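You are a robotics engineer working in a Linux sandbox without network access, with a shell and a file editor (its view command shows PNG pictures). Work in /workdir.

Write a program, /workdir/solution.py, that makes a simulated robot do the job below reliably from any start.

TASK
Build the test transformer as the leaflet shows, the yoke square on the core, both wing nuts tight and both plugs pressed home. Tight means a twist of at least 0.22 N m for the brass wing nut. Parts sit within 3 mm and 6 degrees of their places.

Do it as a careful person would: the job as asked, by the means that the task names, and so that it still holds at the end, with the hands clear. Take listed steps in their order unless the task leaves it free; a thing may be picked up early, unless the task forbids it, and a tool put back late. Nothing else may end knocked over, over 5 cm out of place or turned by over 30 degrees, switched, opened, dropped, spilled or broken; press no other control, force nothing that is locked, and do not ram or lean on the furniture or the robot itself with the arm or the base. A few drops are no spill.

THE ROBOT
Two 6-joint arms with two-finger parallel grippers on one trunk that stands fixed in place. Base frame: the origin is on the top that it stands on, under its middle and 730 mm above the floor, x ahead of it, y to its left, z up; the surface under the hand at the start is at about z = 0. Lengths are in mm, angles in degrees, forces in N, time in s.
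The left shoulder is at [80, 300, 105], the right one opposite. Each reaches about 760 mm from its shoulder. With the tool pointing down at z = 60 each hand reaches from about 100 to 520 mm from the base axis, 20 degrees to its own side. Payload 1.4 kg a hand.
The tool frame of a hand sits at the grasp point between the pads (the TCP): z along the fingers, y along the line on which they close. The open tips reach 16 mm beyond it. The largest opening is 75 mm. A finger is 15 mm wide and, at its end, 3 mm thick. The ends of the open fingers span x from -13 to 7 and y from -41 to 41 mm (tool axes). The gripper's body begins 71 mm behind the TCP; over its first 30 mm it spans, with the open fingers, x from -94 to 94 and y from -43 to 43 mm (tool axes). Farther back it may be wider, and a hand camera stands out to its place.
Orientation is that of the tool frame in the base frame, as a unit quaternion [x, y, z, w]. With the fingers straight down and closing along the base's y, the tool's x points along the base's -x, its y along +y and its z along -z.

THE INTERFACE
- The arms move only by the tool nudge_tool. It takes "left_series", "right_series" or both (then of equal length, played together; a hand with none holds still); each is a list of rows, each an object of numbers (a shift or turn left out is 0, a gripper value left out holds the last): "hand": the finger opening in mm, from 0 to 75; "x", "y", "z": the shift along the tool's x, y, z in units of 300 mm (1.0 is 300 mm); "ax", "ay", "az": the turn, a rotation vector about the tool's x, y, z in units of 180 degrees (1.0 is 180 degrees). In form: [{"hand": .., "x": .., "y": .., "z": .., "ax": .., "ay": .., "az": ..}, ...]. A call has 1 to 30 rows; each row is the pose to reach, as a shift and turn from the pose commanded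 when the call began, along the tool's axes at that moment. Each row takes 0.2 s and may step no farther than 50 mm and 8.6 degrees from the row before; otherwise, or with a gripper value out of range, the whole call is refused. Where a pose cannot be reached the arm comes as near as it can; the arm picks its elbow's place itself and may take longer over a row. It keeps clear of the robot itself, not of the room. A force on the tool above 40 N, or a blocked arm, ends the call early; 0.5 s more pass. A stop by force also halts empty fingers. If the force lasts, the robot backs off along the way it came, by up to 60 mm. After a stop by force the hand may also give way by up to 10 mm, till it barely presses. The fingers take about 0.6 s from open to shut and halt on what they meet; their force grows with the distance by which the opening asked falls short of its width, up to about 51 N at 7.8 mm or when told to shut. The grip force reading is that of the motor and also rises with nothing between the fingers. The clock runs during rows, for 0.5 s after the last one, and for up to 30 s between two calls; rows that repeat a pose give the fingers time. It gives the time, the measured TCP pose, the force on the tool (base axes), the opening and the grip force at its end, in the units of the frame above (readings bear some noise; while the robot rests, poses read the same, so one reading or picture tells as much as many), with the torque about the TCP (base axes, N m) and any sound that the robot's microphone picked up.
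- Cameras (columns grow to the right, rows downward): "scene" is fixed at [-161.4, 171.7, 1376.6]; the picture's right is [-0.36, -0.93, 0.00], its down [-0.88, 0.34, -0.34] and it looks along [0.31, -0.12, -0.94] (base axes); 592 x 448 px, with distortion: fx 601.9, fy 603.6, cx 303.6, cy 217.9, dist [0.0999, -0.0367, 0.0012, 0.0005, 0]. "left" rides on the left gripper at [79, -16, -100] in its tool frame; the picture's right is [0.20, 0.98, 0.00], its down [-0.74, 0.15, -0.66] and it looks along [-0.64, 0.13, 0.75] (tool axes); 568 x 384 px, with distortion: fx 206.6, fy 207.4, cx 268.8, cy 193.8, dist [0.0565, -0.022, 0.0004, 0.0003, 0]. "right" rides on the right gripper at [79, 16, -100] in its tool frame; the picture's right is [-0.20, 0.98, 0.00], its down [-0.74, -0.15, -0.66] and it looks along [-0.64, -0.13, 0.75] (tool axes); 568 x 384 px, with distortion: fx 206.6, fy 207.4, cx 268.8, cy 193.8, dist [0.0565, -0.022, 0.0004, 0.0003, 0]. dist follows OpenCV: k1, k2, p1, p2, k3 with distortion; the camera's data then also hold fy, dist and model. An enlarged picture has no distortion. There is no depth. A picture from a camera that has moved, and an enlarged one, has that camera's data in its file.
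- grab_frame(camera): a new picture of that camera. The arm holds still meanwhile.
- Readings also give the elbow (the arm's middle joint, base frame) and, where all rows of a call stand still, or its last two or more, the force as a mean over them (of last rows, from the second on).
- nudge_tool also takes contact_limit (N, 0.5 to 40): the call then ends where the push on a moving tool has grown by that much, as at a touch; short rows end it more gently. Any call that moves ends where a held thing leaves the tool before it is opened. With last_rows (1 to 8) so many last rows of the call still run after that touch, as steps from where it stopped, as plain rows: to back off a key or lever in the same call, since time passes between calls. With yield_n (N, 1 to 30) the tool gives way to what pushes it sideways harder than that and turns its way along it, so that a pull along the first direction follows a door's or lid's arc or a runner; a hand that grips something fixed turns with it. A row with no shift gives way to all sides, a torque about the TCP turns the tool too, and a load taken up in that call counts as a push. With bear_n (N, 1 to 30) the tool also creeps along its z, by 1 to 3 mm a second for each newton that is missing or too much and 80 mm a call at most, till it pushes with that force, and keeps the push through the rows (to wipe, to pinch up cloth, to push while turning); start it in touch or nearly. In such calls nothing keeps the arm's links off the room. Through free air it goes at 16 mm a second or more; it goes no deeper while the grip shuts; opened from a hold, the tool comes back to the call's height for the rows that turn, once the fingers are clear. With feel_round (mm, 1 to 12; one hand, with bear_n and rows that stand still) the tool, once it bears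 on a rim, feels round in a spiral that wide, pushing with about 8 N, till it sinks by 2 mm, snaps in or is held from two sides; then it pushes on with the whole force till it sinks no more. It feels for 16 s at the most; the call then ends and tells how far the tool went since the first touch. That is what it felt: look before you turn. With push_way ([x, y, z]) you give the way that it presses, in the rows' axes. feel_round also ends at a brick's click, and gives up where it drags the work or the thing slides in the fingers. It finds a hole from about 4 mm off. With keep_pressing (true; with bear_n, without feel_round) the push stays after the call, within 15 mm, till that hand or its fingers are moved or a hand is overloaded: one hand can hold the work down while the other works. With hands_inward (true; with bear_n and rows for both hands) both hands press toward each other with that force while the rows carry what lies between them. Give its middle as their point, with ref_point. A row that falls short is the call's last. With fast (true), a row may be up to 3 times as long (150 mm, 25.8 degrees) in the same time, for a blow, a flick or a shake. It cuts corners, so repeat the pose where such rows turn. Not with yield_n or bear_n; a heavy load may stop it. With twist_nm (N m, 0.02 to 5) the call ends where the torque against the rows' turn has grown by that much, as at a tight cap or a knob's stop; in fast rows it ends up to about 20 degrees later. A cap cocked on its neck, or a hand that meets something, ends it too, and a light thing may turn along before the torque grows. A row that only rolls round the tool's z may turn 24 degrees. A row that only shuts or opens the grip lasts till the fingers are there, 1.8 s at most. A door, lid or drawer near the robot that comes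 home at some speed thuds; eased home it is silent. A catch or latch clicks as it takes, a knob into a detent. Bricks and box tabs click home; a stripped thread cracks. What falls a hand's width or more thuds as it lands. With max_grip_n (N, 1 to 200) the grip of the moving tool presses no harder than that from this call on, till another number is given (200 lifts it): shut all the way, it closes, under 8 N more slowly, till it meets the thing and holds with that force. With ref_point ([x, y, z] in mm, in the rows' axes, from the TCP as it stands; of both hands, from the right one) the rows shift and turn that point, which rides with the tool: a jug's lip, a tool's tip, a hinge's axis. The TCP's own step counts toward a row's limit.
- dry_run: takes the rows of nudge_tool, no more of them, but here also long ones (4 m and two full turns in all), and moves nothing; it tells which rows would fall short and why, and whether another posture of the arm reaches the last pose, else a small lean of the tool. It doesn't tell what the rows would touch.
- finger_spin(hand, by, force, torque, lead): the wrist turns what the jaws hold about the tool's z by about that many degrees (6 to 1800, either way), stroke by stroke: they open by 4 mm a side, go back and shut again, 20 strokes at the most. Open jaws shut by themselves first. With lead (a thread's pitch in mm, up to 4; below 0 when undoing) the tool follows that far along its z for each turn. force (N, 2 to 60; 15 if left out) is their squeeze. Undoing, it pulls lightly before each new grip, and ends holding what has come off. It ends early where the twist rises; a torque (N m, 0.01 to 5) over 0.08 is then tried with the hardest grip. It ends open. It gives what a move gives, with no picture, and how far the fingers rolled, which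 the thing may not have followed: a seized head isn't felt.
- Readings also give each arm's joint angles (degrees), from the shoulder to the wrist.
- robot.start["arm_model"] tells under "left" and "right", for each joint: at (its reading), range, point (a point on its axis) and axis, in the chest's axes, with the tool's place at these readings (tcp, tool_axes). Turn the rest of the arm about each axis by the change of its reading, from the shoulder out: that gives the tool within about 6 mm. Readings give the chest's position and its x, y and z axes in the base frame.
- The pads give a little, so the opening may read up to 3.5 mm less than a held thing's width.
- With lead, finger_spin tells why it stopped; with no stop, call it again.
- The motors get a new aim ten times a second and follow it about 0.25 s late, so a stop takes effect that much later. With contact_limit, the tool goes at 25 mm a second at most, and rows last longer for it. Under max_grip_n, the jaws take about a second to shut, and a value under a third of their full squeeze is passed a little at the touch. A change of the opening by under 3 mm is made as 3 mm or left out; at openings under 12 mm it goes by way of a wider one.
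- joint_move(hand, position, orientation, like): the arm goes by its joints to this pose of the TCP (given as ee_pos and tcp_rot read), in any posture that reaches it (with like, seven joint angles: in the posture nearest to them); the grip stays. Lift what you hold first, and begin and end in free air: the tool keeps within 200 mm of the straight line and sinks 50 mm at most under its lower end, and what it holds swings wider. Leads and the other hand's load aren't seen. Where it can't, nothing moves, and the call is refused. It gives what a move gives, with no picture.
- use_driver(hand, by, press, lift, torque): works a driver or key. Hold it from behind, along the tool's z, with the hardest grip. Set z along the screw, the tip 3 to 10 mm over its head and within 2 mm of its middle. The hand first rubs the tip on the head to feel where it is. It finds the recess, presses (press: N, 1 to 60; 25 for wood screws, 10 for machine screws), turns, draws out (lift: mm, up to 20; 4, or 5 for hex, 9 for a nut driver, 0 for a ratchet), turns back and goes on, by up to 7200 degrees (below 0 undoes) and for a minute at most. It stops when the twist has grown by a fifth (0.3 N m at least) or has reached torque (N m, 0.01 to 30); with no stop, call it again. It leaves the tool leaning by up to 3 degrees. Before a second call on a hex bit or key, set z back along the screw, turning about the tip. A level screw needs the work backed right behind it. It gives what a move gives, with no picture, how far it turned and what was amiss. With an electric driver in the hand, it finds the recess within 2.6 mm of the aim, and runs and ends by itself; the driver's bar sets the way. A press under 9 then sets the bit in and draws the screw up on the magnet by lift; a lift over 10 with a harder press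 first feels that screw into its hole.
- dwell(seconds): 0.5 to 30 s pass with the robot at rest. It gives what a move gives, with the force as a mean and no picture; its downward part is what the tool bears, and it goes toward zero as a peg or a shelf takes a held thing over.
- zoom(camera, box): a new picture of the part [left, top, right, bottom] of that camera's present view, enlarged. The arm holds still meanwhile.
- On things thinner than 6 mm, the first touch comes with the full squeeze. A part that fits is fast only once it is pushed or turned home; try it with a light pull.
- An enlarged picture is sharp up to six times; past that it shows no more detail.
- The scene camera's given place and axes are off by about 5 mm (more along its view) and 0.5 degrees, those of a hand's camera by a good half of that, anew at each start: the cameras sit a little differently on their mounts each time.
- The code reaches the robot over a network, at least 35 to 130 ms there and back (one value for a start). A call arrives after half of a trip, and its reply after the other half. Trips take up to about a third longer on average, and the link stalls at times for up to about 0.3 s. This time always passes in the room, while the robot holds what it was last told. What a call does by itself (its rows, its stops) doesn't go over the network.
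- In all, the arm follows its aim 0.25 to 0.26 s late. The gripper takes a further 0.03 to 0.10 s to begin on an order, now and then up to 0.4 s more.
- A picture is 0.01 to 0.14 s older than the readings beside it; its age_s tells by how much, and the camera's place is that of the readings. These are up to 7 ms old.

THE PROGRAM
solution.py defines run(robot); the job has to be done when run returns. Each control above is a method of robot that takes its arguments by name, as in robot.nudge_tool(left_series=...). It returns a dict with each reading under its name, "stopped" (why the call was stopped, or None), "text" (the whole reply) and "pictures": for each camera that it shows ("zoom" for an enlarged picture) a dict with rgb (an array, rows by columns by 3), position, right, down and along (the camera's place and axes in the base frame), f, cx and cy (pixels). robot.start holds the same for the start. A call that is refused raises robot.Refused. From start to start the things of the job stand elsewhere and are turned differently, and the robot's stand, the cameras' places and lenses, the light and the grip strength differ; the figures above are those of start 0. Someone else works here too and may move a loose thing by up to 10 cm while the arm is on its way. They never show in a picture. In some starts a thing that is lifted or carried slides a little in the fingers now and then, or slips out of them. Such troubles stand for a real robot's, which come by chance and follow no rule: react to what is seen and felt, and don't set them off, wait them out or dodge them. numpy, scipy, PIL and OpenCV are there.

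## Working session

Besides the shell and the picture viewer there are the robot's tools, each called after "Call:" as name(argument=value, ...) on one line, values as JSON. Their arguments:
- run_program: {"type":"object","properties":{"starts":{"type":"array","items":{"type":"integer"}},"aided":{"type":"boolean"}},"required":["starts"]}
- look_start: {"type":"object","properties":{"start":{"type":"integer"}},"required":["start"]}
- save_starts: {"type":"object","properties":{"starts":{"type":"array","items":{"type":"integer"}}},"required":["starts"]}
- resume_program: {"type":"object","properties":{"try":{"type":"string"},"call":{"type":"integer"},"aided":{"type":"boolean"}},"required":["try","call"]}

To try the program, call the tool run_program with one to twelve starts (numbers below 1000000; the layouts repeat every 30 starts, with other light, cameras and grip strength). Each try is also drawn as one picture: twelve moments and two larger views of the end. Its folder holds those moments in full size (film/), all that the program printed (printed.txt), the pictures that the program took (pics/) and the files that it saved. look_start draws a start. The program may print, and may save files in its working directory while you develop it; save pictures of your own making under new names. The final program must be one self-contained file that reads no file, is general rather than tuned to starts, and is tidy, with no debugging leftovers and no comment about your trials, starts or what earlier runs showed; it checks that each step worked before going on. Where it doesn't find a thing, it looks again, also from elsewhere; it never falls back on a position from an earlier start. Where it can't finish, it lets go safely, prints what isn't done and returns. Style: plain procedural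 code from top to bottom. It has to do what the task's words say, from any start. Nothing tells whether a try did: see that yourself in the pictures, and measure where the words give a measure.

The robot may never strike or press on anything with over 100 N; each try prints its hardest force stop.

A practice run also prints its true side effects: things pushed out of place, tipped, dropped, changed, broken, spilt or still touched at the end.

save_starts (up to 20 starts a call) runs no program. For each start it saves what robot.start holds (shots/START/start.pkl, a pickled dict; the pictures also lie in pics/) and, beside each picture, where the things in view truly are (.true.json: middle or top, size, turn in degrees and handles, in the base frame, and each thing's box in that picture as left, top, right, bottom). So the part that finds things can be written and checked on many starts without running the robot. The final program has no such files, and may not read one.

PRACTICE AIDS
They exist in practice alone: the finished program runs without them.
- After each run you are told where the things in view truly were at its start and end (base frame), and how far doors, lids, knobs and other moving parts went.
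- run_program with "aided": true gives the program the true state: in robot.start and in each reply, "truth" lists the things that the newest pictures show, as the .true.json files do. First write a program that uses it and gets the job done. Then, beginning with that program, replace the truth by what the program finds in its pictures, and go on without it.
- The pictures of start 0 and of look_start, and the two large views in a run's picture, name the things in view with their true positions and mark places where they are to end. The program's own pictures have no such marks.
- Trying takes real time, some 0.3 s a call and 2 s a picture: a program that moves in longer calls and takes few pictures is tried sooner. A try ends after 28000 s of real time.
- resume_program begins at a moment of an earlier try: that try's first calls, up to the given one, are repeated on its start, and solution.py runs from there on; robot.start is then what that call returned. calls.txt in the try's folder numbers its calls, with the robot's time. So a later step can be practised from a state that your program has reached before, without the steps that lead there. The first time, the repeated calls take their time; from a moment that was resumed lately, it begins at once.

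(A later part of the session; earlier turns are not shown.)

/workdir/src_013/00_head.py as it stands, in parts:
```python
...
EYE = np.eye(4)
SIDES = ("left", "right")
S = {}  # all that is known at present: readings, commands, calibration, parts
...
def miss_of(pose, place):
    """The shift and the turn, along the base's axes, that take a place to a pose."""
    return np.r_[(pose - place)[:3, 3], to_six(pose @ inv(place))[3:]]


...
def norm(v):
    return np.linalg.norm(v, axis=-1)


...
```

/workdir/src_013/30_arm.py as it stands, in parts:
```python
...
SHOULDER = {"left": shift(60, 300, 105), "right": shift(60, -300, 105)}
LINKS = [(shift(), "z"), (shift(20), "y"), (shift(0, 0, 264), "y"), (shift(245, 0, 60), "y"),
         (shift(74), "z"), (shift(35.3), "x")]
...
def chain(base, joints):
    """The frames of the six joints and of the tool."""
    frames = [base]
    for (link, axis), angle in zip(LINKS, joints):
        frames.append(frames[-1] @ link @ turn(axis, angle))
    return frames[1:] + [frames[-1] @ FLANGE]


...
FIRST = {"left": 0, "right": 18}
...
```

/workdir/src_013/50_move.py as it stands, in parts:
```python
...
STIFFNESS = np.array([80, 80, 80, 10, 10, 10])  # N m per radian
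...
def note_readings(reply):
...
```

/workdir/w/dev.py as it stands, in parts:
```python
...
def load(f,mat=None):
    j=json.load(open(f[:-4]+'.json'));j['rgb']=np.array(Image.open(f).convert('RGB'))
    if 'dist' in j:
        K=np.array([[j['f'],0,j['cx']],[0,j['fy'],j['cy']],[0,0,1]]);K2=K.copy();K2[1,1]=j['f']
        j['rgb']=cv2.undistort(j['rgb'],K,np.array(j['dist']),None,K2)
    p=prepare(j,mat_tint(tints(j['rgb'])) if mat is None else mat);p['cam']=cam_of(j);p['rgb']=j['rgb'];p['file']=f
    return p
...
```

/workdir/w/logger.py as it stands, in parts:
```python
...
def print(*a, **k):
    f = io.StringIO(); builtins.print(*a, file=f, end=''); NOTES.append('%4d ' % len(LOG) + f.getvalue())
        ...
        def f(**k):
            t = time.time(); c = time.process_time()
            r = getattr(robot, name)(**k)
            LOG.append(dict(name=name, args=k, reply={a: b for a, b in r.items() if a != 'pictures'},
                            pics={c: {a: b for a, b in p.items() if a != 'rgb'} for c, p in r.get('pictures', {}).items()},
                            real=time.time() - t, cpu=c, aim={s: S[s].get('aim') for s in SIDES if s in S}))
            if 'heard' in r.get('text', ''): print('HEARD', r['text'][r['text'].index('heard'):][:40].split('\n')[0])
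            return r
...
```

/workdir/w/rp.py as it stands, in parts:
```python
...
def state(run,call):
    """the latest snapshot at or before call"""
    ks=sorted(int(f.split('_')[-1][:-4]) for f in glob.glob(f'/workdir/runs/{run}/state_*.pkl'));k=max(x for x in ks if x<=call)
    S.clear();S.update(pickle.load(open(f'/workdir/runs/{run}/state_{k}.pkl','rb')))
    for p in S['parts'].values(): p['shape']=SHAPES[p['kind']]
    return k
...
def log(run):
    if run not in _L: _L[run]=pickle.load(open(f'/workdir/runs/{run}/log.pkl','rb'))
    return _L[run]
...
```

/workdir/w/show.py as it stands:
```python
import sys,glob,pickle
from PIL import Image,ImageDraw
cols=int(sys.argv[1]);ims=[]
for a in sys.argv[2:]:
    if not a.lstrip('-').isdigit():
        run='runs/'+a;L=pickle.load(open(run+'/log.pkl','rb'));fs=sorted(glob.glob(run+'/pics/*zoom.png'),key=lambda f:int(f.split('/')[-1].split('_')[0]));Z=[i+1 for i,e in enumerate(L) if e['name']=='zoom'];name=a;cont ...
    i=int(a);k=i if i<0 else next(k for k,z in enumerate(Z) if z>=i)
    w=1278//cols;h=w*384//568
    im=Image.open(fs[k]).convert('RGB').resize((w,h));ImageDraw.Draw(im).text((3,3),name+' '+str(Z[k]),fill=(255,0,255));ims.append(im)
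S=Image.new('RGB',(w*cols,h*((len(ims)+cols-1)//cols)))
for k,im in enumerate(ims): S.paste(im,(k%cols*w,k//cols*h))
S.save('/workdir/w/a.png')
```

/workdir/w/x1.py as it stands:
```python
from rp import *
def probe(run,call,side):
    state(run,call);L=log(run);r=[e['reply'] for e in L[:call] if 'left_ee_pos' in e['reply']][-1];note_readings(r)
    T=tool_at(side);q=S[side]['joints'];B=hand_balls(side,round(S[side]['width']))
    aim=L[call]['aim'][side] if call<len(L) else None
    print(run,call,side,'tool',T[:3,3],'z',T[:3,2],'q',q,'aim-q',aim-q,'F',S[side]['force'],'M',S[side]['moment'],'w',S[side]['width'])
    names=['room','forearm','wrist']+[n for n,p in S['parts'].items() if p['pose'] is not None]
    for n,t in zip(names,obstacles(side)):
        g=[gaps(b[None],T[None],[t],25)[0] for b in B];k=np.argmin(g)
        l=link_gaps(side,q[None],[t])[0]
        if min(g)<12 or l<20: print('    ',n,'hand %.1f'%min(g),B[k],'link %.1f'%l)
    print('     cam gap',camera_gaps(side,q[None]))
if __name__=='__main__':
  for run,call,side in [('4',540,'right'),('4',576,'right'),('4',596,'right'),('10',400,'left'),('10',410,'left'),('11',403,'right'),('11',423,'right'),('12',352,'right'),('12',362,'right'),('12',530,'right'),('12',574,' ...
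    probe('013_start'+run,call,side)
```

View /workdir/w/a.png

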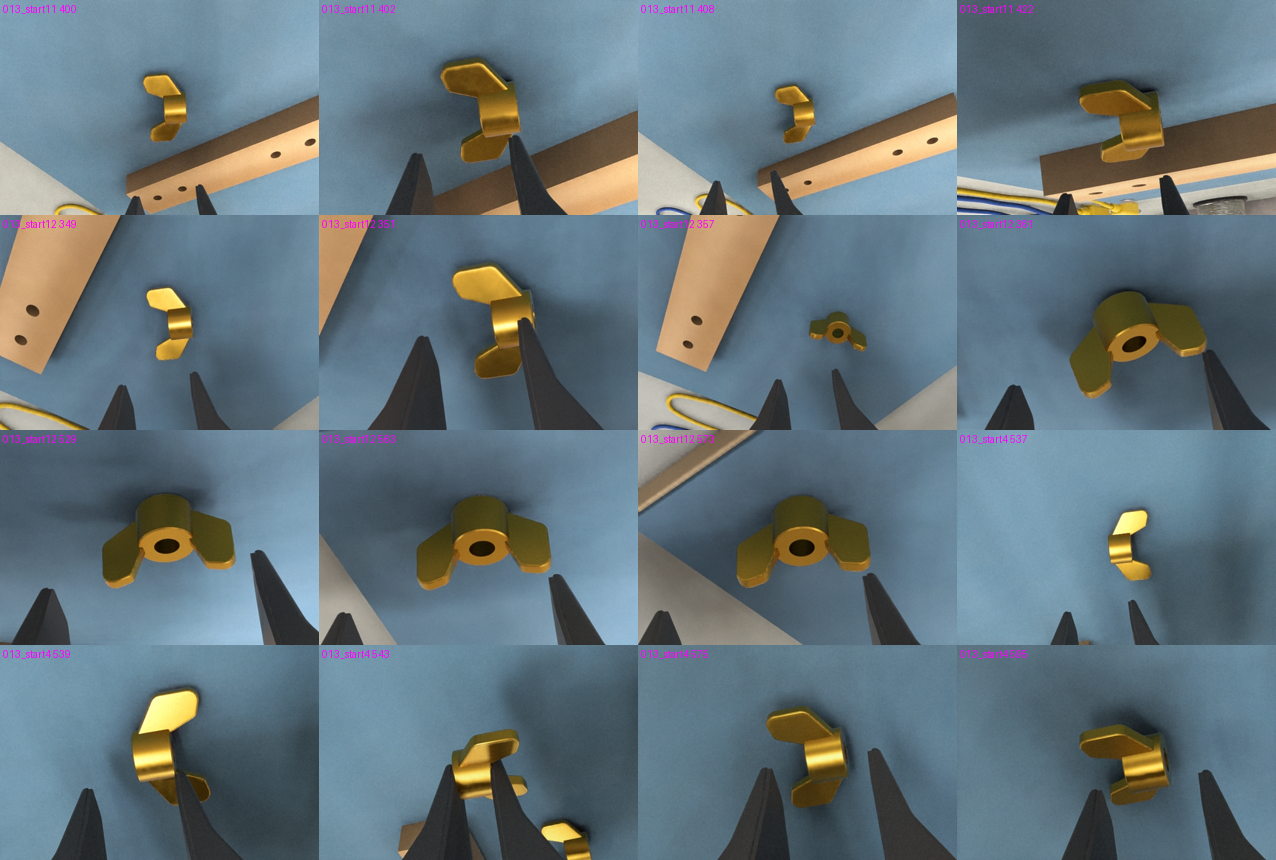

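```bash
cd /workdir/w; cat > x2.py <<'E'
from rp import *
import re
for n in sys.argv[1:]:
    run='013_start'+n;state(run,100);L=log(run);print('==',run)
    last={s:np.zeros(6) for s in SIDES};cnt={s:0 for s in SIDES}
    for i,e in enumerate(L[:-1]):
        if e['name']!='nudge_tool': continue
        side='left' if 'left_series' in e['args'] else 'right';note_readings(e['reply']);q=S[side]['joints'];aim=L[i+1]['aim'][side]
        if e['reply']['stopped']: print(i+1,side,e['reply']['stopped'][:150],S[side]['force']);cnt[side]=3;continue
        if 'out of reach' in e['reply']['text']: print(i+1,'OOR')
        if len(e['args'][side+'_series'])>7 and norm(S[side]['force'])<4 and cnt[side]>0:
            cnt[side]-=1;print('     ',i+1,side,aim-q,miss_of(chain(EYE,aim)[6],chain(EYE,q)[6]))
E
python3 x2.py 11 12 4 10 9 | cut -c1-200
```

```text
== 013_start11
396 right stopped in row 3 (right hand): the force on the tool passed its limit at 40 N (the readings are from after the stop); the commanded pose is now the me [-2.1 -0.7  3.8]
      399 right [-0.4  -0.32  0.19 -1.01  2.9   0.91] [ 6.83  4.21  1.48  1.86 -2.6  -0.14]
      489 right [ 0.38 -0.21 -0.21 -0.59  2.17  0.69] [ 7.78  4.99  1.58  1.27 -2.09  0.01]
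      529 right [ 0.18 -0.32 -2.08  0.07  1.21  0.21] [ 8.07  5.62  8.53  1.46 -2.14 -0.17]
== 013_start12
345 right stopped in row 3 (right hand): the force on the tool passed its limit at 40 N (the readings are from after the stop); the commanded pose is now the me [-1.3 -1.8  4.1]
      348 right [-0.3  -0.25 -1.42  0.09  2.14 -0.01] [ 6.78  1.99  7.4   1.47 -2.21 -0.14]
      358 right [ 0.04 -0.9  -0.97 -0.33  1.37  0.74] [ 7.81  2.76 10.08  0.84 -2.77 -0.32]
      366 right [ 0.33 -0.52 -1.5  -0.07 -1.09 -0.11] [ 3.3   2.11 11.76  0.79 -2.18 -0.04]
444 left stopped in row 10 (left hand): the held thing left the tool; the commanded pose is now the measured one [-1.2  0.4  0.4]
465 left stopped in row 4 (left hand): the held thing left the tool; the commanded pose is now the measured one [0.3 0.4 0.2]
480 left stopped in row 4 (left hand): the held thing left the tool; the commanded pose is now the measured one [ 1.6  0.3 -0.1]
      493 left [ 0.33 -0.6   0.38 -0.07 -0.3  -0.36] [-0.25  1.68  2.41 -0.37 -0.03  0.64]
      497 left [ 0.19  0.36 -0.21  0.21 -0.21  0.07] [ 0.99  0.77 -1.47 -0.03  0.38  0.09]
      500 left [ 0.03  0.06  0.28 -0.02  0.22  0.1 ] [-0.2   1.04 -1.87  0.35  0.13 -0.06]
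== 013_start4
374 left stopped in row 2 (left hand): the force on the tool passed its limit at 40 N (the readings are from after the stop); the commanded pose is now the mea [-0.5  0.5  3.2]
385 left stopped in row 3 (left hand): the force on the tool passed its limit at 40 N (the readings are from after the stop); the commanded pose is now the mea [-0.5  2.7  2.1]
      409 left [ 2.67 -1.74  1.37 -1.19 -3.28  0.82] [-2.81 -0.06  0.83 -1.32 -2.75  0.54]
      462 left [ 0.35  0.11 -1.61 -0.61  1.42  1.27] [11.02 -4.69 11.51 -1.13 -2.51  0.46]
      470 left [ 0.31 -0.1  -0.74 -1.2   2.37  0.72] [ 6.98 -2.74 11.27 -0.85 -2.76  0.3 ]
533 right stopped in row 3 (right hand): the force on the tool passed its limit at 40 N (the readings are from after the stop); the commanded pose is now the me [-2.3 -1.7  3.4]
      536 right [-0.24 -0.58 -0.98 -0.42  1.42  0.11] [ 6.04  3.86  8.21  1.76 -1.68 -0.52]
      544 right [ 0.83 -0.47  0.5  -2.64  2.82  1.15] [ 5.54  5.22  4.54  1.98 -2.33 -0.34]
      547 right [ 0.39 -1.01 -0.21 -1.59  0.84  0.66] [ 7.37  4.47  5.41  1.06 -2.61 -0.28]
== 013_start10
282 left stopped in row 3 (left hand): the force on the tool passed its limit at 40 N (the readings are from after the stop); the commanded pose is now the mea [ 0.6 -0.2  2.5]
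293 left stopped in row 2 (left hand): the force on the tool passed its limit at 41 N (the readings are from after the stop); the commanded pose is now the mea [-1.3 -0.1  5.3]
379 right stopped in row 3 (right hand): the arm was blocked (hand on something outside); the commanded pose is now the measured one [-1.2 -0.3  5.1]
      382 right [-0.3  -0.71 -0.85 -0.34  1.2  -0.28] [ 4.95  3.22  6.68  1.76 -1.49 -0.26]
      384 right [-0.09 -0.69 -0.44 -1.35 -0.93 -0.  ] [ 6.32  3.73  7.71  1.34 -2.28 -0.19]
390 right stopped in row 3 (right hand): the held thing left the tool; the commanded pose is now the measured one [ 0.3 -0.9 -3. ]
      395 right [ 0.03 -0.13 -0.08  0.02  0.26  0.27] [ 0.37  1.06  0.82  0.17 -0.36 -0.1 ]
      396 left [ 0.11  0.36 -3.19  0.77  2.31  0.68] [ 7.88 -4.04 17.03 -0.94 -2.81 -0.1 ]
      406 left [ 0.13  0.31 -4.66  1.63  1.61  0.46] [ 9.19 -3.78 21.78 -1.5  -2.68  0.45]
      414 left [ 0.11 -0.64 -1.22 -0.49 -0.49 -0.02] [ 4.4  -1.89 10.11 -0.99 -2.18 -0.04]
      432 right [-0.03 -0.05 -0.21  0.41 -0.02 -0.01] [-1.31  0.7   0.74  0.07  0.13 -0.03]
      441 right [ 0.21 -0.26  0.17  0.   -0.15 -0.15] [-0.96  0.17  0.43 -0.15 -0.11  0.25]
== 013_start9
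309 left stopped in row 2 (left hand): the force on the tool passed its limit at 41 N (the readings are from after the stop); the commanded pose is now the mea [-1.4  2.4  0.9]
320 left stopped in row 3 (left hand): the force on the tool passed its limit at 40 N (the readings are from after the stop); the commanded pose is now the mea [-2.7  2.6  1.6]
      323 left [ 3.18 -1.59  1.81 -1.14 -3.8   1.62] [-3.82  0.55 -1.92 -1.84 -2.27  0.13]
      401 left [ 0.88 -2.07  2.08 -2.67 -2.18 -0.34] [-0.81 -1.94  3.09 -1.85 -2.41 -0.34]
      438 left [-0.08 -1.16  0.5  -1.67 -0.66 -0.06] [ 1.93 -3.64  5.85 -1.64 -1.78 -0.12]
472 left stopped in row 8 (left hand): the held thing left the tool; the commanded pose is now the measured one [ 0.4  0.5 -0.6]
      482 left [ 0.35 -0.48  1.01 -0.48 -0.63  0.25] [-0.68 -0.82 -2.57 -0.4  -0.23 -0.15]
544 right stopped in row 14 (right hand): the held thing left the tool; the commanded pose is now the measured one [-0.2  0.2 -0.3]
```

```bash
cd /workdir/w; cat > x3.py <<'E'
from x1 import *
for run,call,side in [('12',447,'left'),('12',448,'left'),('12',449,'left'),('12',450,'left')]: probe('013_start'+run,call,side)
E
python3 x3.py | cut -c1-220; cd ..; grep -h "twist" runs/013_start{1,3,6,9,13,15}/notes.txt | cut -c1-100 | head -40;  sed -n '/^ 504 /,/^ 528 .*WRONG/p' runs/013_start1/notes.txt | cut -c1-110 | grep -v "moved in" | head -40
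```

```text
013_start12 447 left tool [339.41  -6.25 175.74] z [ 0.11 -0.13 -0.99] q [-43.66  32.35 -40.03  83.93  -2.07 -47.49] aim-q [ 0.3  -0.26  0.02  0.27 -0.19 -0.26] F [ 2.4 -1.5  1.3] M [ 0.01 -0.02 -0.05] w 51.8
     stand hand 8.7 [  6. -26.  16.   0.] link 25.0
     left nut hand 7.3 [ 0.5 26.  16.   0. ] link 25.0
     cam gap [161.95]
013_start12 448 left tool [341.07  -5.   178.94] z [ 0.12 -0.13 -0.98] q [-43.46  32.23 -40.63  84.25  -1.81 -47.72] aim-q [ 0.1  -0.08  0.13 -0.24 -0.2  -0.01] F [ 3.3 -3.   2.7] M [ 0.49  0.12 -0.01] w 33.5
     stand hand 7.5 [ 6. 17. 16.  0.] link 25.0
     left nut hand -0.5 [ 0.5 17.  16.   0. ] link 25.0
     cam gap [161.79]
013_start12 449 left tool [341.12  -5.01 178.65] z [ 0.11 -0.15 -0.98] q [-43.44  33.4  -42.43  84.78  -3.28 -40.61] aim-q [ 0.    0.83 -1.29  0.91 -0.19  0.92] F [-11.8  10.7  -2.8] M [-0.84 -1.21  0.39] w 33.5
     stand hand 7.5 [ 6. 17. 16.  0.] link 25.0
     left nut hand -0.4 [ -2.5  -17.28   9.     0.28] link 25.0
     cam gap [145.57]
013_start12 450 left tool [344.84  -5.11 178.45] z [ 0.12 -0.15 -0.98] q [-43.51  34.15 -43.69  84.59  -3.29 -35.84] aim-q [-0.05  0.89 -1.36  1.76 -0.8  -0.43] F [-17.6  17.6  -6.5] M [-1.72 -1.79  0.3 ] w 33.4
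     stand hand 7.1 [ 6.  16.5 16.   0. ] link 25.0
     left nut hand -0.2 [ -0.79 -16.62  13.     0.12] link 25.0
     cam gap [136.64]
 591 1093.9 twist 8.0 turned -5.27 [0.21 0.26 0.31] 33.5 [-2.4  0.8  0.5]
 592 1095.1 twist 11.5 turned -8.25 [0.25 0.27 0.44] 33.5 [-0.9 -0.5  0. ]
 593 1096.4 twist 15.0 turned -11.41 [0.35 0.33 0.41] 33.5 [ 0.3 -1.3  0.5]
 594 1097.6 twist 18.5 turned -14.75 [0.36 0.33 0.5 ] 33.2 [-2.2  0.  -0.9]
 537  940.1 twist 8.0 turned -6.13 [-0.09 -0.04  0.34] 32.9 [ 0.7 -2.8  1.8]
 538  941.3 twist 11.5 turned -9.41 [-0.11 -0.02  0.4 ] 32.9 [ 0.7 -2.2  1.9]
 539  942.5 twist 15.0 turned -12.38 [-0.2   0.06  0.45] 32.8 [ 0.1 -0.8  0.6]
 540  943.6 twist 18.5 turned -15.65 [-0.18  0.    0.5 ] 32.8 [ 1.8 -2.3  2.3]
 274  497.2 twist 8.0 turned -5.38 [0.3  0.3  0.25] 33.5 [-2.4  0.4  0.5]
 275  498.3 twist 11.5 turned -8.77 [0.35 0.33 0.39] 33.4 [-2.1  0.7 -0.3]
 276  499.5 twist 15.0 turned -12.23 [0.22 0.25 0.38] 33.4 [-1.4 -0.9  0.8]
 277  500.6 twist 18.5 turned -15.12 [0.34 0.22 0.5 ] 33.4 [-1.3 -0.6  0.5]
 352  663.6 twist 8.0 turned -5.85 [ 0.22 -0.03  0.35] 32.8 [-0.4 -1.3 -0.3]
 353  664.8 twist 11.5 turned -8.65 [ 0.03 -0.04  0.41] 32.8 [1.7 0.2 2.1]
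 354  666.1 twist 15.0 turned -12.13 [-0.08 -0.04  0.44] 32.8 [1.3 0.9 1.2]
 355  667.3 twist 18.5 turned -15.37 [ 0.1  -0.08  0.44] 32.8 [ 1.3  1.2 -0.1]
 477  861.2 twist 8.0 turned -3.80 [0.45 0.32 0.58] 33.4 [-1.9 -2.1  0.8]
 478  862.4 twist 11.5 turned -6.72 [0.51 0.36 0.61] 33.4 [ 0.4 -2.2  0.5]
 549 1017.1 twist 8.0 turned -5.66 [-0.14 -0.17  0.42] 32.8 [2.6 0.2 1.5]
 550 1018.3 twist 11.5 turned -8.68 [ 0.1  -0.09  0.52] 32.8 [-6.7 -5.3 -0.8]
 617 1119.7 twist 8.0 turned -6.16 [0.13 0.08 0.29] 32.8 [-1.9 -0.3 -0.7]
 618 1120.9 twist 11.5 turned -8.92 [0.35 0.34 0.31] 32.8 [-1.9 -0.5  0.2]
 619 1122.2 twist 15.0 turned -12.12 [0.24 0.27 0.37] 32.8 [-2.8 -0.1  0.2]
 620 1123.4 twist 18.5 turned -15.74 [0.17 0.28 0.38] 32.8 [-2.   0.9  0. ]
 621 1124.6 twist 22.0 turned -18.53 [0.21 0.29 0.39] 32.8 [-2.1  0.7 -0.8]
 434  794.5 twist 8.0 turned -5.27 [-0.14  0.11  0.43] 33.1 [ 2.  -2.   0.2]
 435  795.7 twist 11.5 turned -8.44 [-0.11  0.13  0.51] 33.1 [ 2.4 -0.8  2.2]
 504    closed left nut 33.0 of 34
 506  902.9 held left nut met 0.75 like 0.70 seen 0.92 n 228
 509  914.2 held left nut met 0.73 like 0.74 seen 0.91 n 221
 509 SNAP over left nut t 914.2
 510  914.2 stand met 0.90 like 0.50 seen 0.55 n 199
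 511  914.2 pair left nut met 0.83 like 0.76 seen 0.92 n 178
 511  914.2 pair stand met 0.55 like 0.19 seen 0.06 n 116
 512  914.2 held left nut met 0.78 like 0.73 seen 0.92 n 207
 513  914.2 pair left nut met 0.84 like 0.77 seen 0.92 n 176
 513  914.2 pair stand met 0.61 like 0.25 seen 0.07 n 117
 513    dab 0 miss [ 2.12  2.48 21.89 -0.06  0.84 -0.71] height 22.0 entry 7.5
 515  919.2 pair left nut met 0.83 like 0.81 seen 0.90 n 176
 515  919.2 pair stand met 0.65 like 0.16 seen 0.04 n 130
 515    dab 1 miss [ 0.65 -0.27  7.23  1.06 -0.29 -0.13] height 4.7 entry 7.5
 517  922.4 pair left nut met 0.82 like 0.81 seen 0.90 n 174
 517  922.4 pair stand met 0.56 like 0.19 seen 0.05 n 115
 518  922.4 held left nut met 0.73 like 0.74 seen 0.92 n 213
 519  922.4 pair left nut met 0.83 like 0.82 seen 0.92 n 178
 519  922.4 pair stand met 0.57 like 0.21 seen 0.05 n 114
 520  922.4 stand met 0.92 like 0.62 seen 0.55 n 196
 521  922.4 pair left nut met 0.81 like 0.81 seen 0.92 n 178
 521  922.4 pair stand met 0.57 like 0.21 seen 0.05 n 114
 522  922.4 held left nut met 0.77 like 0.74 seen 0.90 n 209
 523  922.4 pair left nut met 0.81 like 0.81 seen 0.92 n 177
 523  922.4 pair stand met 0.57 like 0.21 seen 0.05 n 114
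 525  929.7 stand met 0.65 like 0.19 seen 0.06 n 183
 526  929.7 pair left nut met 0.33 like 0.24 seen 0.11 n 21
 527  929.7 held left nut met 0.78 like 0.73 seen 0.91 n 209
 528  929.7 pair left nut met 0.31 like 0.27 seen 0.21 n 35
 528  929.7 WENT WRONG place left nut
```

```bash
cd /workdir; python3 w/show.py 4 013_start12 443 446 453 459 013_start1 508 509 510 520 013_start9 392 393 394 400 013_start10 415 417 453 455
```

```text
(no output)
```

View /workdir/w/a.png

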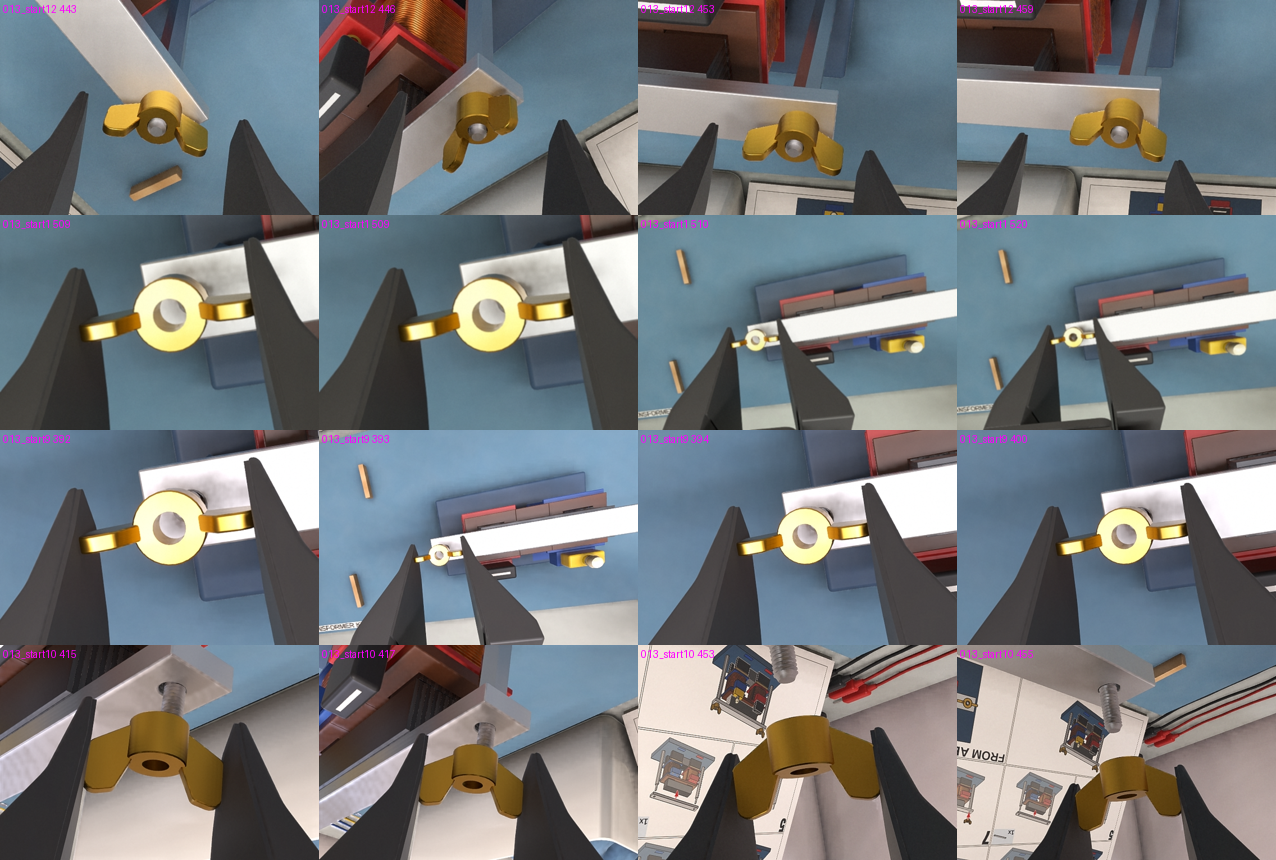

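```bash
cd /workdir/w; cat > x4.py <<'E'
from rp import *
run='013_start12';state(run,447);L=log(run)
for c in (447,448,449,450,451,452,454,455,456,468,469,470,471):
    e=L[c-1];r=e['reply'];note_readings(r);side='left';q=S[side]['joints'];aim=L[c]['aim'][side]
    fr=chain(SHOULDER[side],q);p=fr[6][:3,3]
    axes=np.array([f[:3,'xyz'.index(a)] for f,(_,a) in zip(fr,LINKS)]);lev=(p-np.array([f[:3,3] for f in fr[:6]]))/1000
    J=np.c_[np.cross(axes,lev),axes];tau=J@np.r_[S[side]['force'],S[side]['moment']]
    print(c,q,'tau',tau,'spring',np.radians(q-aim)*STIFFNESS,r['left_elbow'],S['right']['joints'].round())
print(L[448]['reply']['text'])
E
python3 x4.py | cut -c1-250
```

```text
447 [-43.66  32.35 -40.03  83.93  -2.07 -47.49] tau [ 0.3  -0.32 -0.76 -0.71  0.08 -0.03] spring [-0.42  0.37 -0.03 -0.05  0.03  0.05] [176.9, 189.0, 328.0] [-33. -14.  -7.  86.  -3.   1.]
448 [-43.46  32.23 -40.63  84.25  -1.81 -47.72] tau [ 0.2  -0.31 -0.93 -0.72  0.22 -0.1 ] spring [-0.14  0.11 -0.18  0.04  0.04  0.  ] [177.0, 190.0, 327.9] [-33. -14.  -7.  86.  -3.   1.]
449 [-43.44  33.4  -42.43  84.78  -3.28 -40.61] tau [-0.36 -1.58  1.52  2.43  0.21  0.21] spring [-0.   -1.16  1.81 -0.16  0.03 -0.16] [180.0, 186.0, 326.0] [-33. -14.  -7.  86.  -3.   1.]
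450 [-43.51  34.15 -43.69  84.59  -3.29 -35.84] tau [-0.3  -1.79  2.68  3.66  0.16  0.53] spring [ 0.07 -1.24  1.9  -0.31  0.14  0.08] [182.0, 183.9, 323.1] [-33. -14.  -7.  86.  -3.   1.]
451 [-43.38  34.83 -44.89  84.49  -3.38 -32.25] tau [-0.57 -1.53  2.67  3.59  0.19  0.62] spring [ 0.24 -1.46  2.19 -0.45  0.23  0.11] [184.0, 183.0, 322.1] [-33. -14.  -7.  86.  -3.   1.]
452 [-43.28  34.91 -44.98  84.17  -3.3  -32.03] tau [ 0.33 -0.87 -0.91 -0.54  0.04 -0.03] spring [ 0.11  0.04  0.01 -0.06  0.01  0.04] [185.0, 182.0, 320.8] [-33. -14.  -7.  86.  -3.   1.]
454 [-43.78  32.07 -41.27  83.29  -2.01 -38.27] tau [-0.32  0.12  0.67  0.78  0.03  0.17] spring [ 0.18  0.23  0.43 -0.03 -0.02  0.04] [176.1, 188.9, 329.1] [-33. -14.  -7.  86.  -3.   1.]
455 [-43.74  33.69 -44.03  84.88  -2.99 -33.37] tau [ 0.19 -0.71  0.42  1.05  0.21 -0.28] spring [-0.06 -0.25  0.01  0.04  0.16 -0.54] [180.0, 185.1, 325.1] [-33. -14.  -7.  86.  -3.   1.]
456 [-43.77  33.97 -44.46  84.77  -3.73 -28.95] tau [-0.14 -2.14  0.94  2.23  0.18 -0.05] spring [ 0.07 -0.85  1.05 -0.09  0.16 -0.37] [181.0, 185.0, 323.9] [-33. -14.  -7.  86.  -3.   1.]
468 [-44.34  33.22 -42.92  84.29  -1.92 -33.37] tau [0.4  0.14 0.24 0.29 0.35 0.01] spring [ 0.19 -0.18  0.39  0.02  0.06  0.01] [178.1, 185.0, 326.0] [-33. -13.  -7.  86.  -3.   1.]
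469 [-44.41  34.03 -44.15  84.58  -2.76 -27.95] tau [-0.21 -0.29  3.01  3.68  0.15  0.02] spring [ 0.04 -1.21  1.87 -0.17  0.17 -0.45] [180.0, 181.9, 324.1] [-33. -13.  -7.  86.  -3.   1.]
470 [-44.38  34.19 -44.44  84.34  -3.42 -23.79] tau [-0.53 -1.18  1.64  2.57  0.12 -0.03] spring [ 0.07 -1.88  2.96 -0.31  0.18 -0.32] [181.1, 181.9, 323.1] [-33. -13.  -7.  86.  -3.   1.]
471 [-44.42  34.84 -45.51  84.55  -4.27 -18.87] tau [-0.19 -1.63  1.88  2.94  0.3   0.32] spring [ 0.24 -1.92  3.05 -0.39  0.15 -0.05] [181.8, 181.1, 322.1] [-33. -13.  -7.  86.  -3.   1.]
time: 725.5
left_ee_pos: [341.8, -19.3, 183.8]
left_tcp_rot: [0.028, 0.991, -0.104, 0.073]
left_ft_force: [-11.8, 10.7, -2.8]
left_mean force: [-16.01, 14.07, -5.41]
left_moment: [-0.84, -1.21, 0.39]
left_grip_width: 33.5
left_finger_force: 50.2
left_joint angles: [43.5, 33.4, 0.0, 47.7, 84.7, 86.8, 40.6]
left_elbow: [180.0, 186.0, 326.0]
right_ee_pos: [243.5, -427.7, 265.0]
right_tcp_rot: [0.29, 0.934, -0.081, 0.191]
right_ft_force: [-1.3, 0.8, -0.4]
right_mean force: [-0.34, 0.15, 0.12]
right_moment: [0.0, -0.01, -0.01]
right_grip_width: 46.5
right_finger_force: 0.1
right_joint angles: [-32.8, -13.7, 0.0, 83.5, 86.4, 93.0, 1.1]
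right_elbow: [24.0, -277.0, 361.9]
left joints allow a turn about the tool's z of: [20.0, -80.0]
chest position: [-0.1, -0.1, 105.0]
chest axes: [[1.0, 0.0, 0.0], [0.0, 1.0, 0.0], [0.0, 0.0, 1.0]]
stops so far: 1, the hardest at 40 N
```

View /workdir/runs/013_start12/film.png

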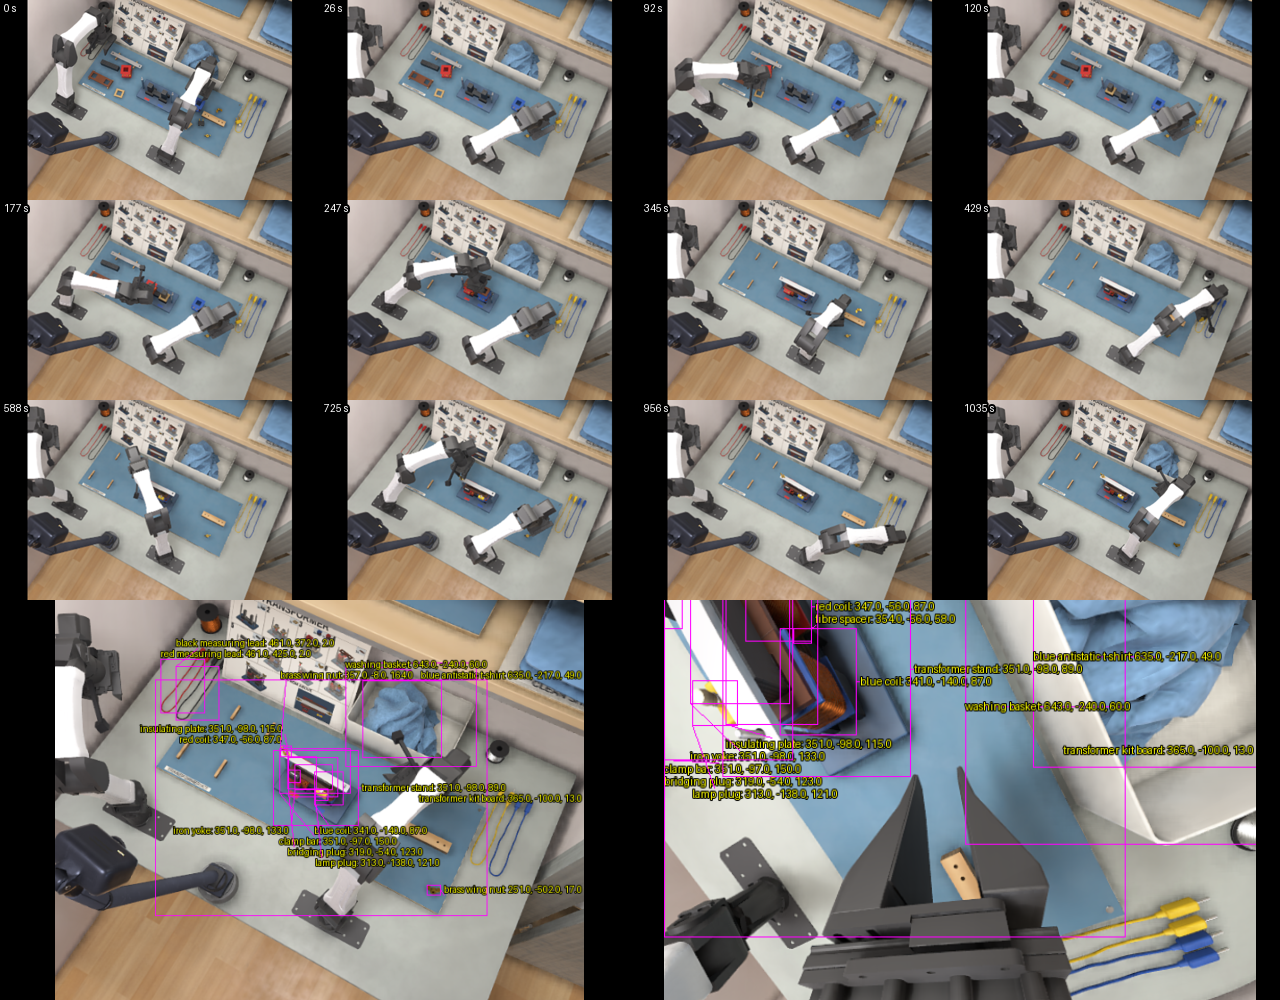

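```bash
cd /workdir/w; cat > x5.py <<'E'
from rp import *
for n in (1,3,4,6,7,9,10,11,12,13,15,16):
    run='013_start%d'%n;state(run,900);L=log(run)
    for side in SIDES:
        Q=[];A=[]
        for i,e in enumerate(L[:-1]):
            if e['name']=='nudge_tool' and side+'_series' in e['args']:
                note_readings(e['reply']);Q.append(S[side]['joints']);A.append(L[i+1]['aim'][side])
        Q=np.array(Q);A=np.array(A);k=np.argsort(-A[:,3])[:4]
        print(n,side,'err',S['errors'][FIRST[side]+6:FIRST[side]+12].round(1),'max q4 %.1f'%Q[:,3].max(),'aims',A[k,3].round(1),Q[k,3].round(1))
E
python3 x5.py | cut -c1-250; python3 - <<'E'
import pickle
s=pickle.load(open('/workdir/shots/12/start.pkl','rb'))
print([j['range'] for j in s['arm_model']['left']['joints']] if 'joints' in s['arm_model']['left'] else s['arm_model']['left'])
E
```

```text
1 left err [-0.1  0.9 -0.3 -2.5 -1.   1.6] max q4 87.6 aims [87.6 87.4 87.3 86.9] [87.6 87.4 87.5 86.6]
1 right err [-0.   0.2  0.3 -0.4 -1.1 -2.5] max q4 87.3 aims [87.1 87.  86.1 85.7] [86.6 87.3 86.1 85.5]
3 left err [-0.1 -0.1 -0.1 -0.9  0.2 -1.2] max q4 87.5 aims [87.6 87.5 87.2 87.2] [87.5 87.  86.7 87.3]
3 right err [-0.1  0.   0.1  2.5  0.1  0.8] max q4 87.4 aims [87.6 87.5 87.1 86.6] [87.4 87.2 86.9 86.7]
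4 left err [ 0.3  0.1  0.5 -0.8 -1.3  0.7] max q4 86.9 aims [87.1 86.3 86.1 85.8] [86.9 86.4 85.8 85.6]
4 right err [-0.   0.9  0.  -2.2 -0.5  0.8] max q4 87.1 aims [87.2 87.1 87.  86.7] [86.3 87.  87.1 86.4]
6 left err [ 0.5  0.4 -0.2 -2.6 -1.9  0.1] max q4 87.9 aims [88.1 88.1 87.3 86.8] [87.8 87.9 87.9 85.9]
6 right err [-0.6 -0.2  0.3 -0.7  3.4  0.9] max q4 87.1 aims [87.6 86.6 86.5 86.1] [87.1 86.2 86.4 86.1]
7 left err [ 0.2  0.8  0.1 -1.3  0.8 -2.3] max q4 86.8 aims [87.  86.9 86.8 86.7] [86.5 86.8 86.8 86.7]
7 right err [ 0.1  0.2  0.3 -3.  -0.2  1.9] max q4 87.2 aims [87.3 86.8 86.8 86.8] [87.2 86.3 86.4 86.3]
9 left err [-0.   0.8  0.  -3.4 -1.1  1.2] max q4 87.7 aims [86.9 86.7 85.5 85.3] [87.  86.8 85.7 85.4]
9 right err [-0.3  0.4  0.4 -0.4  0.9 -2.6] max q4 87.2 aims [87.5 87.1 87.1 86.8] [87.1 86.5 87.2 86.6]
10 left err [-0.1  0.2  0.2  1.4  1.5  1.3] max q4 88.4 aims [87.3 85.6 85.5 85.3] [87.3 85.6 85.5 84.8]
10 right err [ 0.3  0.2  0.1 -0.4 -1.9 -2.4] max q4 86.5 aims [86.9 85.3 85.2 85.2] [86.5 85.3 85.1 84.8]
11 left err [ 0.2  0.3  0.1 -0.8 -2.4 -0.9] max q4 86.8 aims [86.8 85.3 85.2 85.2] [86.8 84.8 85.  84.9]
11 right err [-0.1  0.7 -0.4  0.3 -0.7 -2.6] max q4 87.6 aims [86.7 86.4 86.3 86.2] [86.8 86.7 86.5 87.6]
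12 left err [0.1 0.3 0.2 3.3 1.3 1.8] max q4 86.0 aims [87.4 87.3 87.2 87.1] [84.  84.3 84.6 84.5]
12 right err [ 0.3  0.6  0.2 -1.  -0.2  0.8] max q4 87.0 aims [86.7 86.  85.5 85.3] [87.  85.9 86.7 85.2]
13 left err [ 0.1  0.4  0.1  2.8  0.9 -2. ] max q4 87.1 aims [87.1 86.7 86.1 85.8] [87.1 86.5 86.3 85.6]
13 right err [ 0.2  0.4 -0.4  0.3 -1.1 -3.3] max q4 87.1 aims [87.3 87.2 87.  86.9] [86.7 87.1 86.9 86.5]
15 left err [ 0.1  0.6  0.  -1.5 -1.   0.5] max q4 86.8 aims [87.2 87.2 87.  86.6] [86.5 86.6 86.8 85.8]
15 right err [-0.2  0.3  0.4 -0.6  1.1 -1. ] max q4 89.7 aims [89.7 87.1 86.9 86.8] [89.7 86.8 87.  86.6]
16 left err [-0.1  0.3  0.1 -1.4 -0.5  0.9] max q4 86.9 aims [87.1 86.  85.8 85.4] [86.9 85.8 85.7 85.3]
16 right err [-0.3  0.2  0.4  3.1  0.8  1. ] max q4 87.3 aims [87.8 87.8 87.8 87.7] [87.2 86.7 87.3 87.1]
{'at': [0.41, 25.17, 0.01, 76.91, 78.4, 89.82, 0.42], 'range': [[-148.0, 173.0], [-88.0, 118.0], [0.0, 0.0], [2.0, 175.0], [-88.0, 88.0], [2.0, 178.0], [-118.0, 118.0]], 'point': [[60.0, 300.0, -40.9], [80.0, 299.8, 0.0], [80.0, 299.8, 0.0], [192.3, 299.0, 239.0], [444.4, 297.2, 246.4], [483.3, 296.9, 172.0], [443.5, 297.1, 137.1]], 'axis': [[0.0, 0.0, -1.0], [0.0072, 1.0, 0.0], [0.0, 0.0, 0.0], [0.0072, 1.0, 0.0], [0.0072, 1.0, 0.0], [0.9999, -0.0072, -0.0084], [0.0085, 0.0032, 1.0]], 'slides': [False, False, False, False, False, False, False], 'tcp': [398.4, 296.7, 6.5], 'tool_axes': [[-1.0, -0.0001, 0.0085], [-0.0001, 1.0, -0.0032], [-0.0085, -0.0032, -1.0]]}
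```

```bash
cd /workdir/w; cat > x6.py <<'E'
from rp import *
def taus(side):
    q=S[side]['joints'];fr=chain(SHOULDER[side],q);p=fr[6][:3,3]
    axes=np.array([f[:3,'xyz'.index(a)] for f,(_,a) in zip(fr,LINKS)]);lev=(p-np.array([f[:3,3] for f in fr[:6]]))/1000
    return np.c_[np.cross(axes,lev),axes]@np.r_[S[side]['force'],S[side]['moment']]
if __name__=='__main__':
  for n,side in ((12,'left'),(16,'right')):
    run='013_start%d'%n;state(run,900);L=log(run);print(n,S['errors'][FIRST[side]:FIRST[side]+18].round(1));k=0
    for i,e in enumerate(L[:-1]):
        if e['name']=='nudge_tool' and side+'_series' in e['args']:
            note_readings(e['reply']);q=S[side]['joints'];a=L[i+1]['aim'][side]
            if a[3]>84.6+2.3*(n==16) and k<22: k+=1;print(i+1,q.round(1),'aim-q',(a-q).round(1),'pitch %.0f'%q[1:4].sum(),'tau4 %.1f'%taus(side)[3])
E
python3 x6.py | cut -c1-200
```

```text
12 [ 6.8 -0.1 -0.7 -0.  -0.2  0.1  0.1  0.3  0.2  3.3  1.3  1.8  1.  -0.1  0.3 -0.1  0.4  0.1]
10 [ 34.9 -14.9  -5.   84.9   0.1   0. ] aim-q [ 0.2 -0.5  0.4  0.2  0.1 -0.2] pitch 65 tau4 -0.2
20 [-22.2  21.4 -14.9  85.8 -24.2 -73.5] aim-q [-0.2  0.5 -0.1  0.9 -0.3 -0. ] pitch 92 tau4 -0.1
28 [ 15.8  -9.3  11.2  85.8  -7.5 -83.6] aim-q [ 0.4 -0.6  0.6 -0.3 -0.2  0.4] pitch 88 tau4 -0.4
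32 [ 35.  -15.1  -4.9  85.    0.   -0.1] aim-q [ 0.2 -0.3 -0.2  0.1  0.1  0.3] pitch 65 tau4 -0.1
65 [ 34.9 -14.8  -5.3  85.3   0.    0.1] aim-q [ 0.3 -0.5  0.6 -0.1  0.1 -0.2] pitch 65 tau4 -0.4
105 [ 34.9 -15.2  -4.7  84.8   0.    0.2] aim-q [ 0.2 -0.1  0.   0.3 -0.2 -0.4] pitch 65 tau4 -0.1
165 [-52.6  47.9 -66.8  80.7 -17.   32.7] aim-q [ 0.   0.9 -1.4  4.6  0.1 -0.1] pitch 62 tau4 1.8
194 [ 35.  -15.2  -4.7  84.9   0.   -0.2] aim-q [ 0.2 -0.1  0.1  0.2  0.2 -0. ] pitch 65 tau4 -0.2
259 [ 34.8 -15.3  -4.4  84.8   0.2  -0.2] aim-q [ 0.4  0.6 -0.3  0.3 -0.4  0.4] pitch 65 tau4 0.3
302 [ 34.8 -15.   -5.1  85.3   0.4  -0.2] aim-q [ 0.4 -0.3  0.3 -0.1 -0.6 -0. ] pitch 65 tau4 0.7
303 [ 35.  -15.   -5.1  85.3   0.2  -0.2] aim-q [ 0.2 -0.3  0.3 -0.1 -0.4  0. ] pitch 65 tau4 -0.2
418 [-42.8  28.7 -40.6  84.1  -2.5 -54.6] aim-q [-0.4  0.6 -1.2  0.7  0.   0.3] pitch 72 tau4 1.7
419 [-43.   31.1 -38.8  84.3  -2.  -54.4] aim-q [-0.4  0.8 -1.1  0.6  0.1 -0.1] pitch 77 tau4 -0.2
432 [-41.5  28.  -33.   84.8  -1.8 -86.2] aim-q [-0.  -0.3 -0.2  0.2  0.2 -0.2] pitch 80 tau4 -1.2
436 [-41.7  28.4 -33.4  84.9  -1.8 -86. ] aim-q [ 0.1 -0.7  0.5 -0.2  0.1 -0.4] pitch 80 tau4 -0.7
449 [-43.4  33.4 -42.4  84.8  -3.3 -40.6] aim-q [ 0.   0.8 -1.3  0.9 -0.2  0.9] pitch 76 tau4 2.4
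450 [-43.5  34.1 -43.7  84.6  -3.3 -35.8] aim-q [-0.1  0.9 -1.4  1.8 -0.8 -0.4] pitch 75 tau4 3.7
451 [-43.4  34.8 -44.9  84.5  -3.4 -32.2] aim-q [-0.2  1.  -1.6  2.6 -1.3 -0.6] pitch 74 tau4 3.6
455 [-43.7  33.7 -44.   84.9  -3.  -33.4] aim-q [ 0.   0.2 -0.  -0.2 -0.9  3.1] pitch 75 tau4 1.0
456 [-43.8  34.  -44.5  84.8  -3.7 -29. ] aim-q [-0.1  0.6 -0.8  0.5 -0.9  2.1] pitch 74 tau4 2.2
457 [-43.7  33.9 -44.5  84.7  -3.7 -29. ] aim-q [-0.   0.1 -0.1  0.1 -0.1  0. ] pitch 74 tau4 0.7
458 [-43.7  34.7 -47.4  84.6  -3.5 -29. ] aim-q [ 0.   0.7 -0.7  2.6 -0.1  0. ] pitch 72 tau4 1.1
16 [ 8.3 -1.6 -2.4 -0.5 -0.2 -0.3 -0.3  0.2  0.4  3.1  0.8  1.   1.4  0.7 -1.8  0.   0.   0. ]
33 [15.4 16.5 -7.4 86.3 28.  67.6] aim-q [0.3 0.4 0.3 0.8 0.3 0.3] pitch 96 tau4 0.0
39 [-15.7  16.3 -18.9  86.3   5.6 108.9] aim-q [-0.2  0.   0.4  0.6 -0.2  0.2] pitch 84 tau4 -0.4
41 [-26.9 -14.6  13.3  87.2   5.8 101. ] aim-q [ 0.2 -0.3  0.3 -0.2  0.2  0.3] pitch 86 tau4 -0.4
150 [15.6 16.5 -6.5 86.4 27.4 67.1] aim-q [-0.1  0.5  0.   0.6  0.6  0.2] pitch 96 tau4 -0.5
158 [-27.4 -14.6  13.6  87.    5.1 100.4] aim-q [-0.2 -0.2  0.2 -0.  -0.1  0.2] pitch 86 tau4 0.6
399 [  76.9   32.6  -42.    86.7  -30.3 -106.6] aim-q [-0.2  0.8 -1.7  1.1 -0.2  0.2] pitch 77 tau4 1.9
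401 [  77.2   32.6  -41.9   86.7  -30.3 -106.3] aim-q [-0.2  0.9 -1.3  0.8 -0.2  0.3] pitch 77 tau4 0.1
403 [  77.5   32.9  -42.3   87.2  -30.4 -106. ] aim-q [-0.2  0.7 -1.1  0.4 -0.1  0.2] pitch 78 tau4 0.2
405 [  77.8   33.1  -42.5   87.3  -30.4 -105.6] aim-q [-0.2  0.6 -1.   0.4 -0.1  0.1] pitch 78 tau4 0.6
407 [  78.2   32.9  -41.6   86.7  -30.4 -105.2] aim-q [-0.2  0.8 -1.6  0.8 -0.   0.2] pitch 78 tau4 -0.4
409 [  78.5   33.2  -41.9   87.1  -30.3 -104.8] aim-q [-0.2  0.7 -1.3  0.7 -0.1  0.1] pitch 78 tau4 1.5
411 [  78.8   33.4  -42.2   87.2  -30.4 -104.4] aim-q [-0.2  0.7 -1.2  0.6  0.   0.1] pitch 78 tau4 0.3
```

```bash
cd /workdir; grep -vE "moved in|SNAP|sits" runs/013_start15/notes.txt | sed -n '/^ 438 .*PLAN/,/^ 500 /p' | cut -c1-130 | head -48
```

```text
 438  798.2 PLAN right nut right False tilt 5 > 61 width 11 to [ 233.56 -160.32   15.74]
 441  807.3 search right nut met 0.81 like 0.86 seen 1.00 n 118
 443  810.3 see right nut met 0.71 like 0.91 seen 0.88 n 187
 444    at part [ 0.87  0.55 -0.32 -0.33  0.07  0.18] 0.3
 445    closed right nut 10.2 of 11
 447  815.2 held right nut met 0.66 like 0.82 seen 0.43 n 89
 449  819.7 held right nut met 0.86 like 0.88 seen 0.43 n 92
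 449  819.7 WENT WRONG place right nut
 450  819.7 held right nut met 0.85 like 0.87 seen 0.45 n 87
 452  824.2 held right nut met 0.72 like 0.84 seen 0.42 n 88
 453    borne 1.0 [-0.06  0.    2.71 -0.1  -0.1   0.27]
 456  830.6 PLAN right nut right False tilt 24 > 60 width 11 to [ 233.56 -160.32   15.74]
 458  837.6 search right nut met 0.72 like 0.89 seen 1.00 n 128
 460  841.7 see right nut met 0.88 like 0.90 seen 0.98 n 197
 461    at part [-0.02 -0.09 -0.82 -0.22 -0.17 -0.06] 0.7
 462    closed right nut 10.2 of 11
 464  846.5 held right nut met 0.89 like 0.87 seen 0.56 n 83
 465  849.1 STOPPED stopped in row 10 (right hand): the arm was blocked (forearm on something outside); the commanded pose is now 
 465  849.1 WENT WRONG place right nut
 466  849.1 held right nut met 0.89 like 0.64 seen 0.57 n 75
 467  849.1 held right nut met 0.91 like 0.62 seen 0.57 n 76
 469  851.9 held right nut met 0.94 like 0.88 seen 0.56 n 82
 470    borne 1.0 [ 2.06 -0.88  2.47  0.33  0.63 -1.6 ]
 473  858.4 PLAN right nut right False tilt 5 > 63 width 11 to [ 233.56 -160.32   15.74]
 475  861.1 search right nut met 0.93 like 0.88 seen 1.00 n 116
 477  863.3 see right nut met 0.79 like 0.90 seen 1.00 n 208
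 478    at part [ 1.38 -3.42  7.65 -0.44 -0.72  2.05] -7.8
 479    closed right nut 13.8 of 11
 481  872.4 held right nut met 0.64 like 0.90 seen 0.75 n 104
 482  877.1 STOPPED stopped in row 19 (right hand): the arm was blocked (hand on something outside); the commanded pose is now the
 482  877.1 WENT WRONG place right nut
 483  877.1 held right nut met 0.65 like 0.54 seen 0.74 n 95
 485  881.1 held right nut met 0.67 like 0.91 seen 0.74 n 104
 486    borne 1.0 [ 1.09  4.87  4.48 -0.38 -0.05  2.19]
 489  887.5 PLAN right nut right False tilt 4 > 61 width 11 to [ 233.56 -160.32   15.74]
 491  894.9 search right nut met 0.93 like 0.83 seen 1.00 n 128
 491    elsewhere (np.float64(37.03707373616137), np.float64(91.33695523916413))
 491  894.9 WENT WRONG pick right nut
 491  894.9 PLAN right nut right True tilt 20 > 20 width 34 to [299.09 -40.61 160.5 ]
 493  901.1 search right nut met 0.91 like 0.89 seen 1.00 n 132
 495  904.4 see right nut met 0.75 like 0.93 seen 1.00 n 253
 496    at part [ 1.17  3.74 -0.86 -0.29 -0.15 -1.86] 0.4
 497    closed right nut 32.8 of 34
 499  909.4 held right nut met 0.84 like 0.65 seen 0.89 n 207
 501  913.5 held right nut met 0.81 like 0.88 seen 0.88 n 211
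 502  913.5 stand met 0.10 like 0.10 seen 0.57 n 258
 503  913.5 pair right nut met 0.84 like 0.86 seen 0.89 n 156
 503  913.5 pair stand met 0.08 like -0.10 seen 0.14 n 150
```

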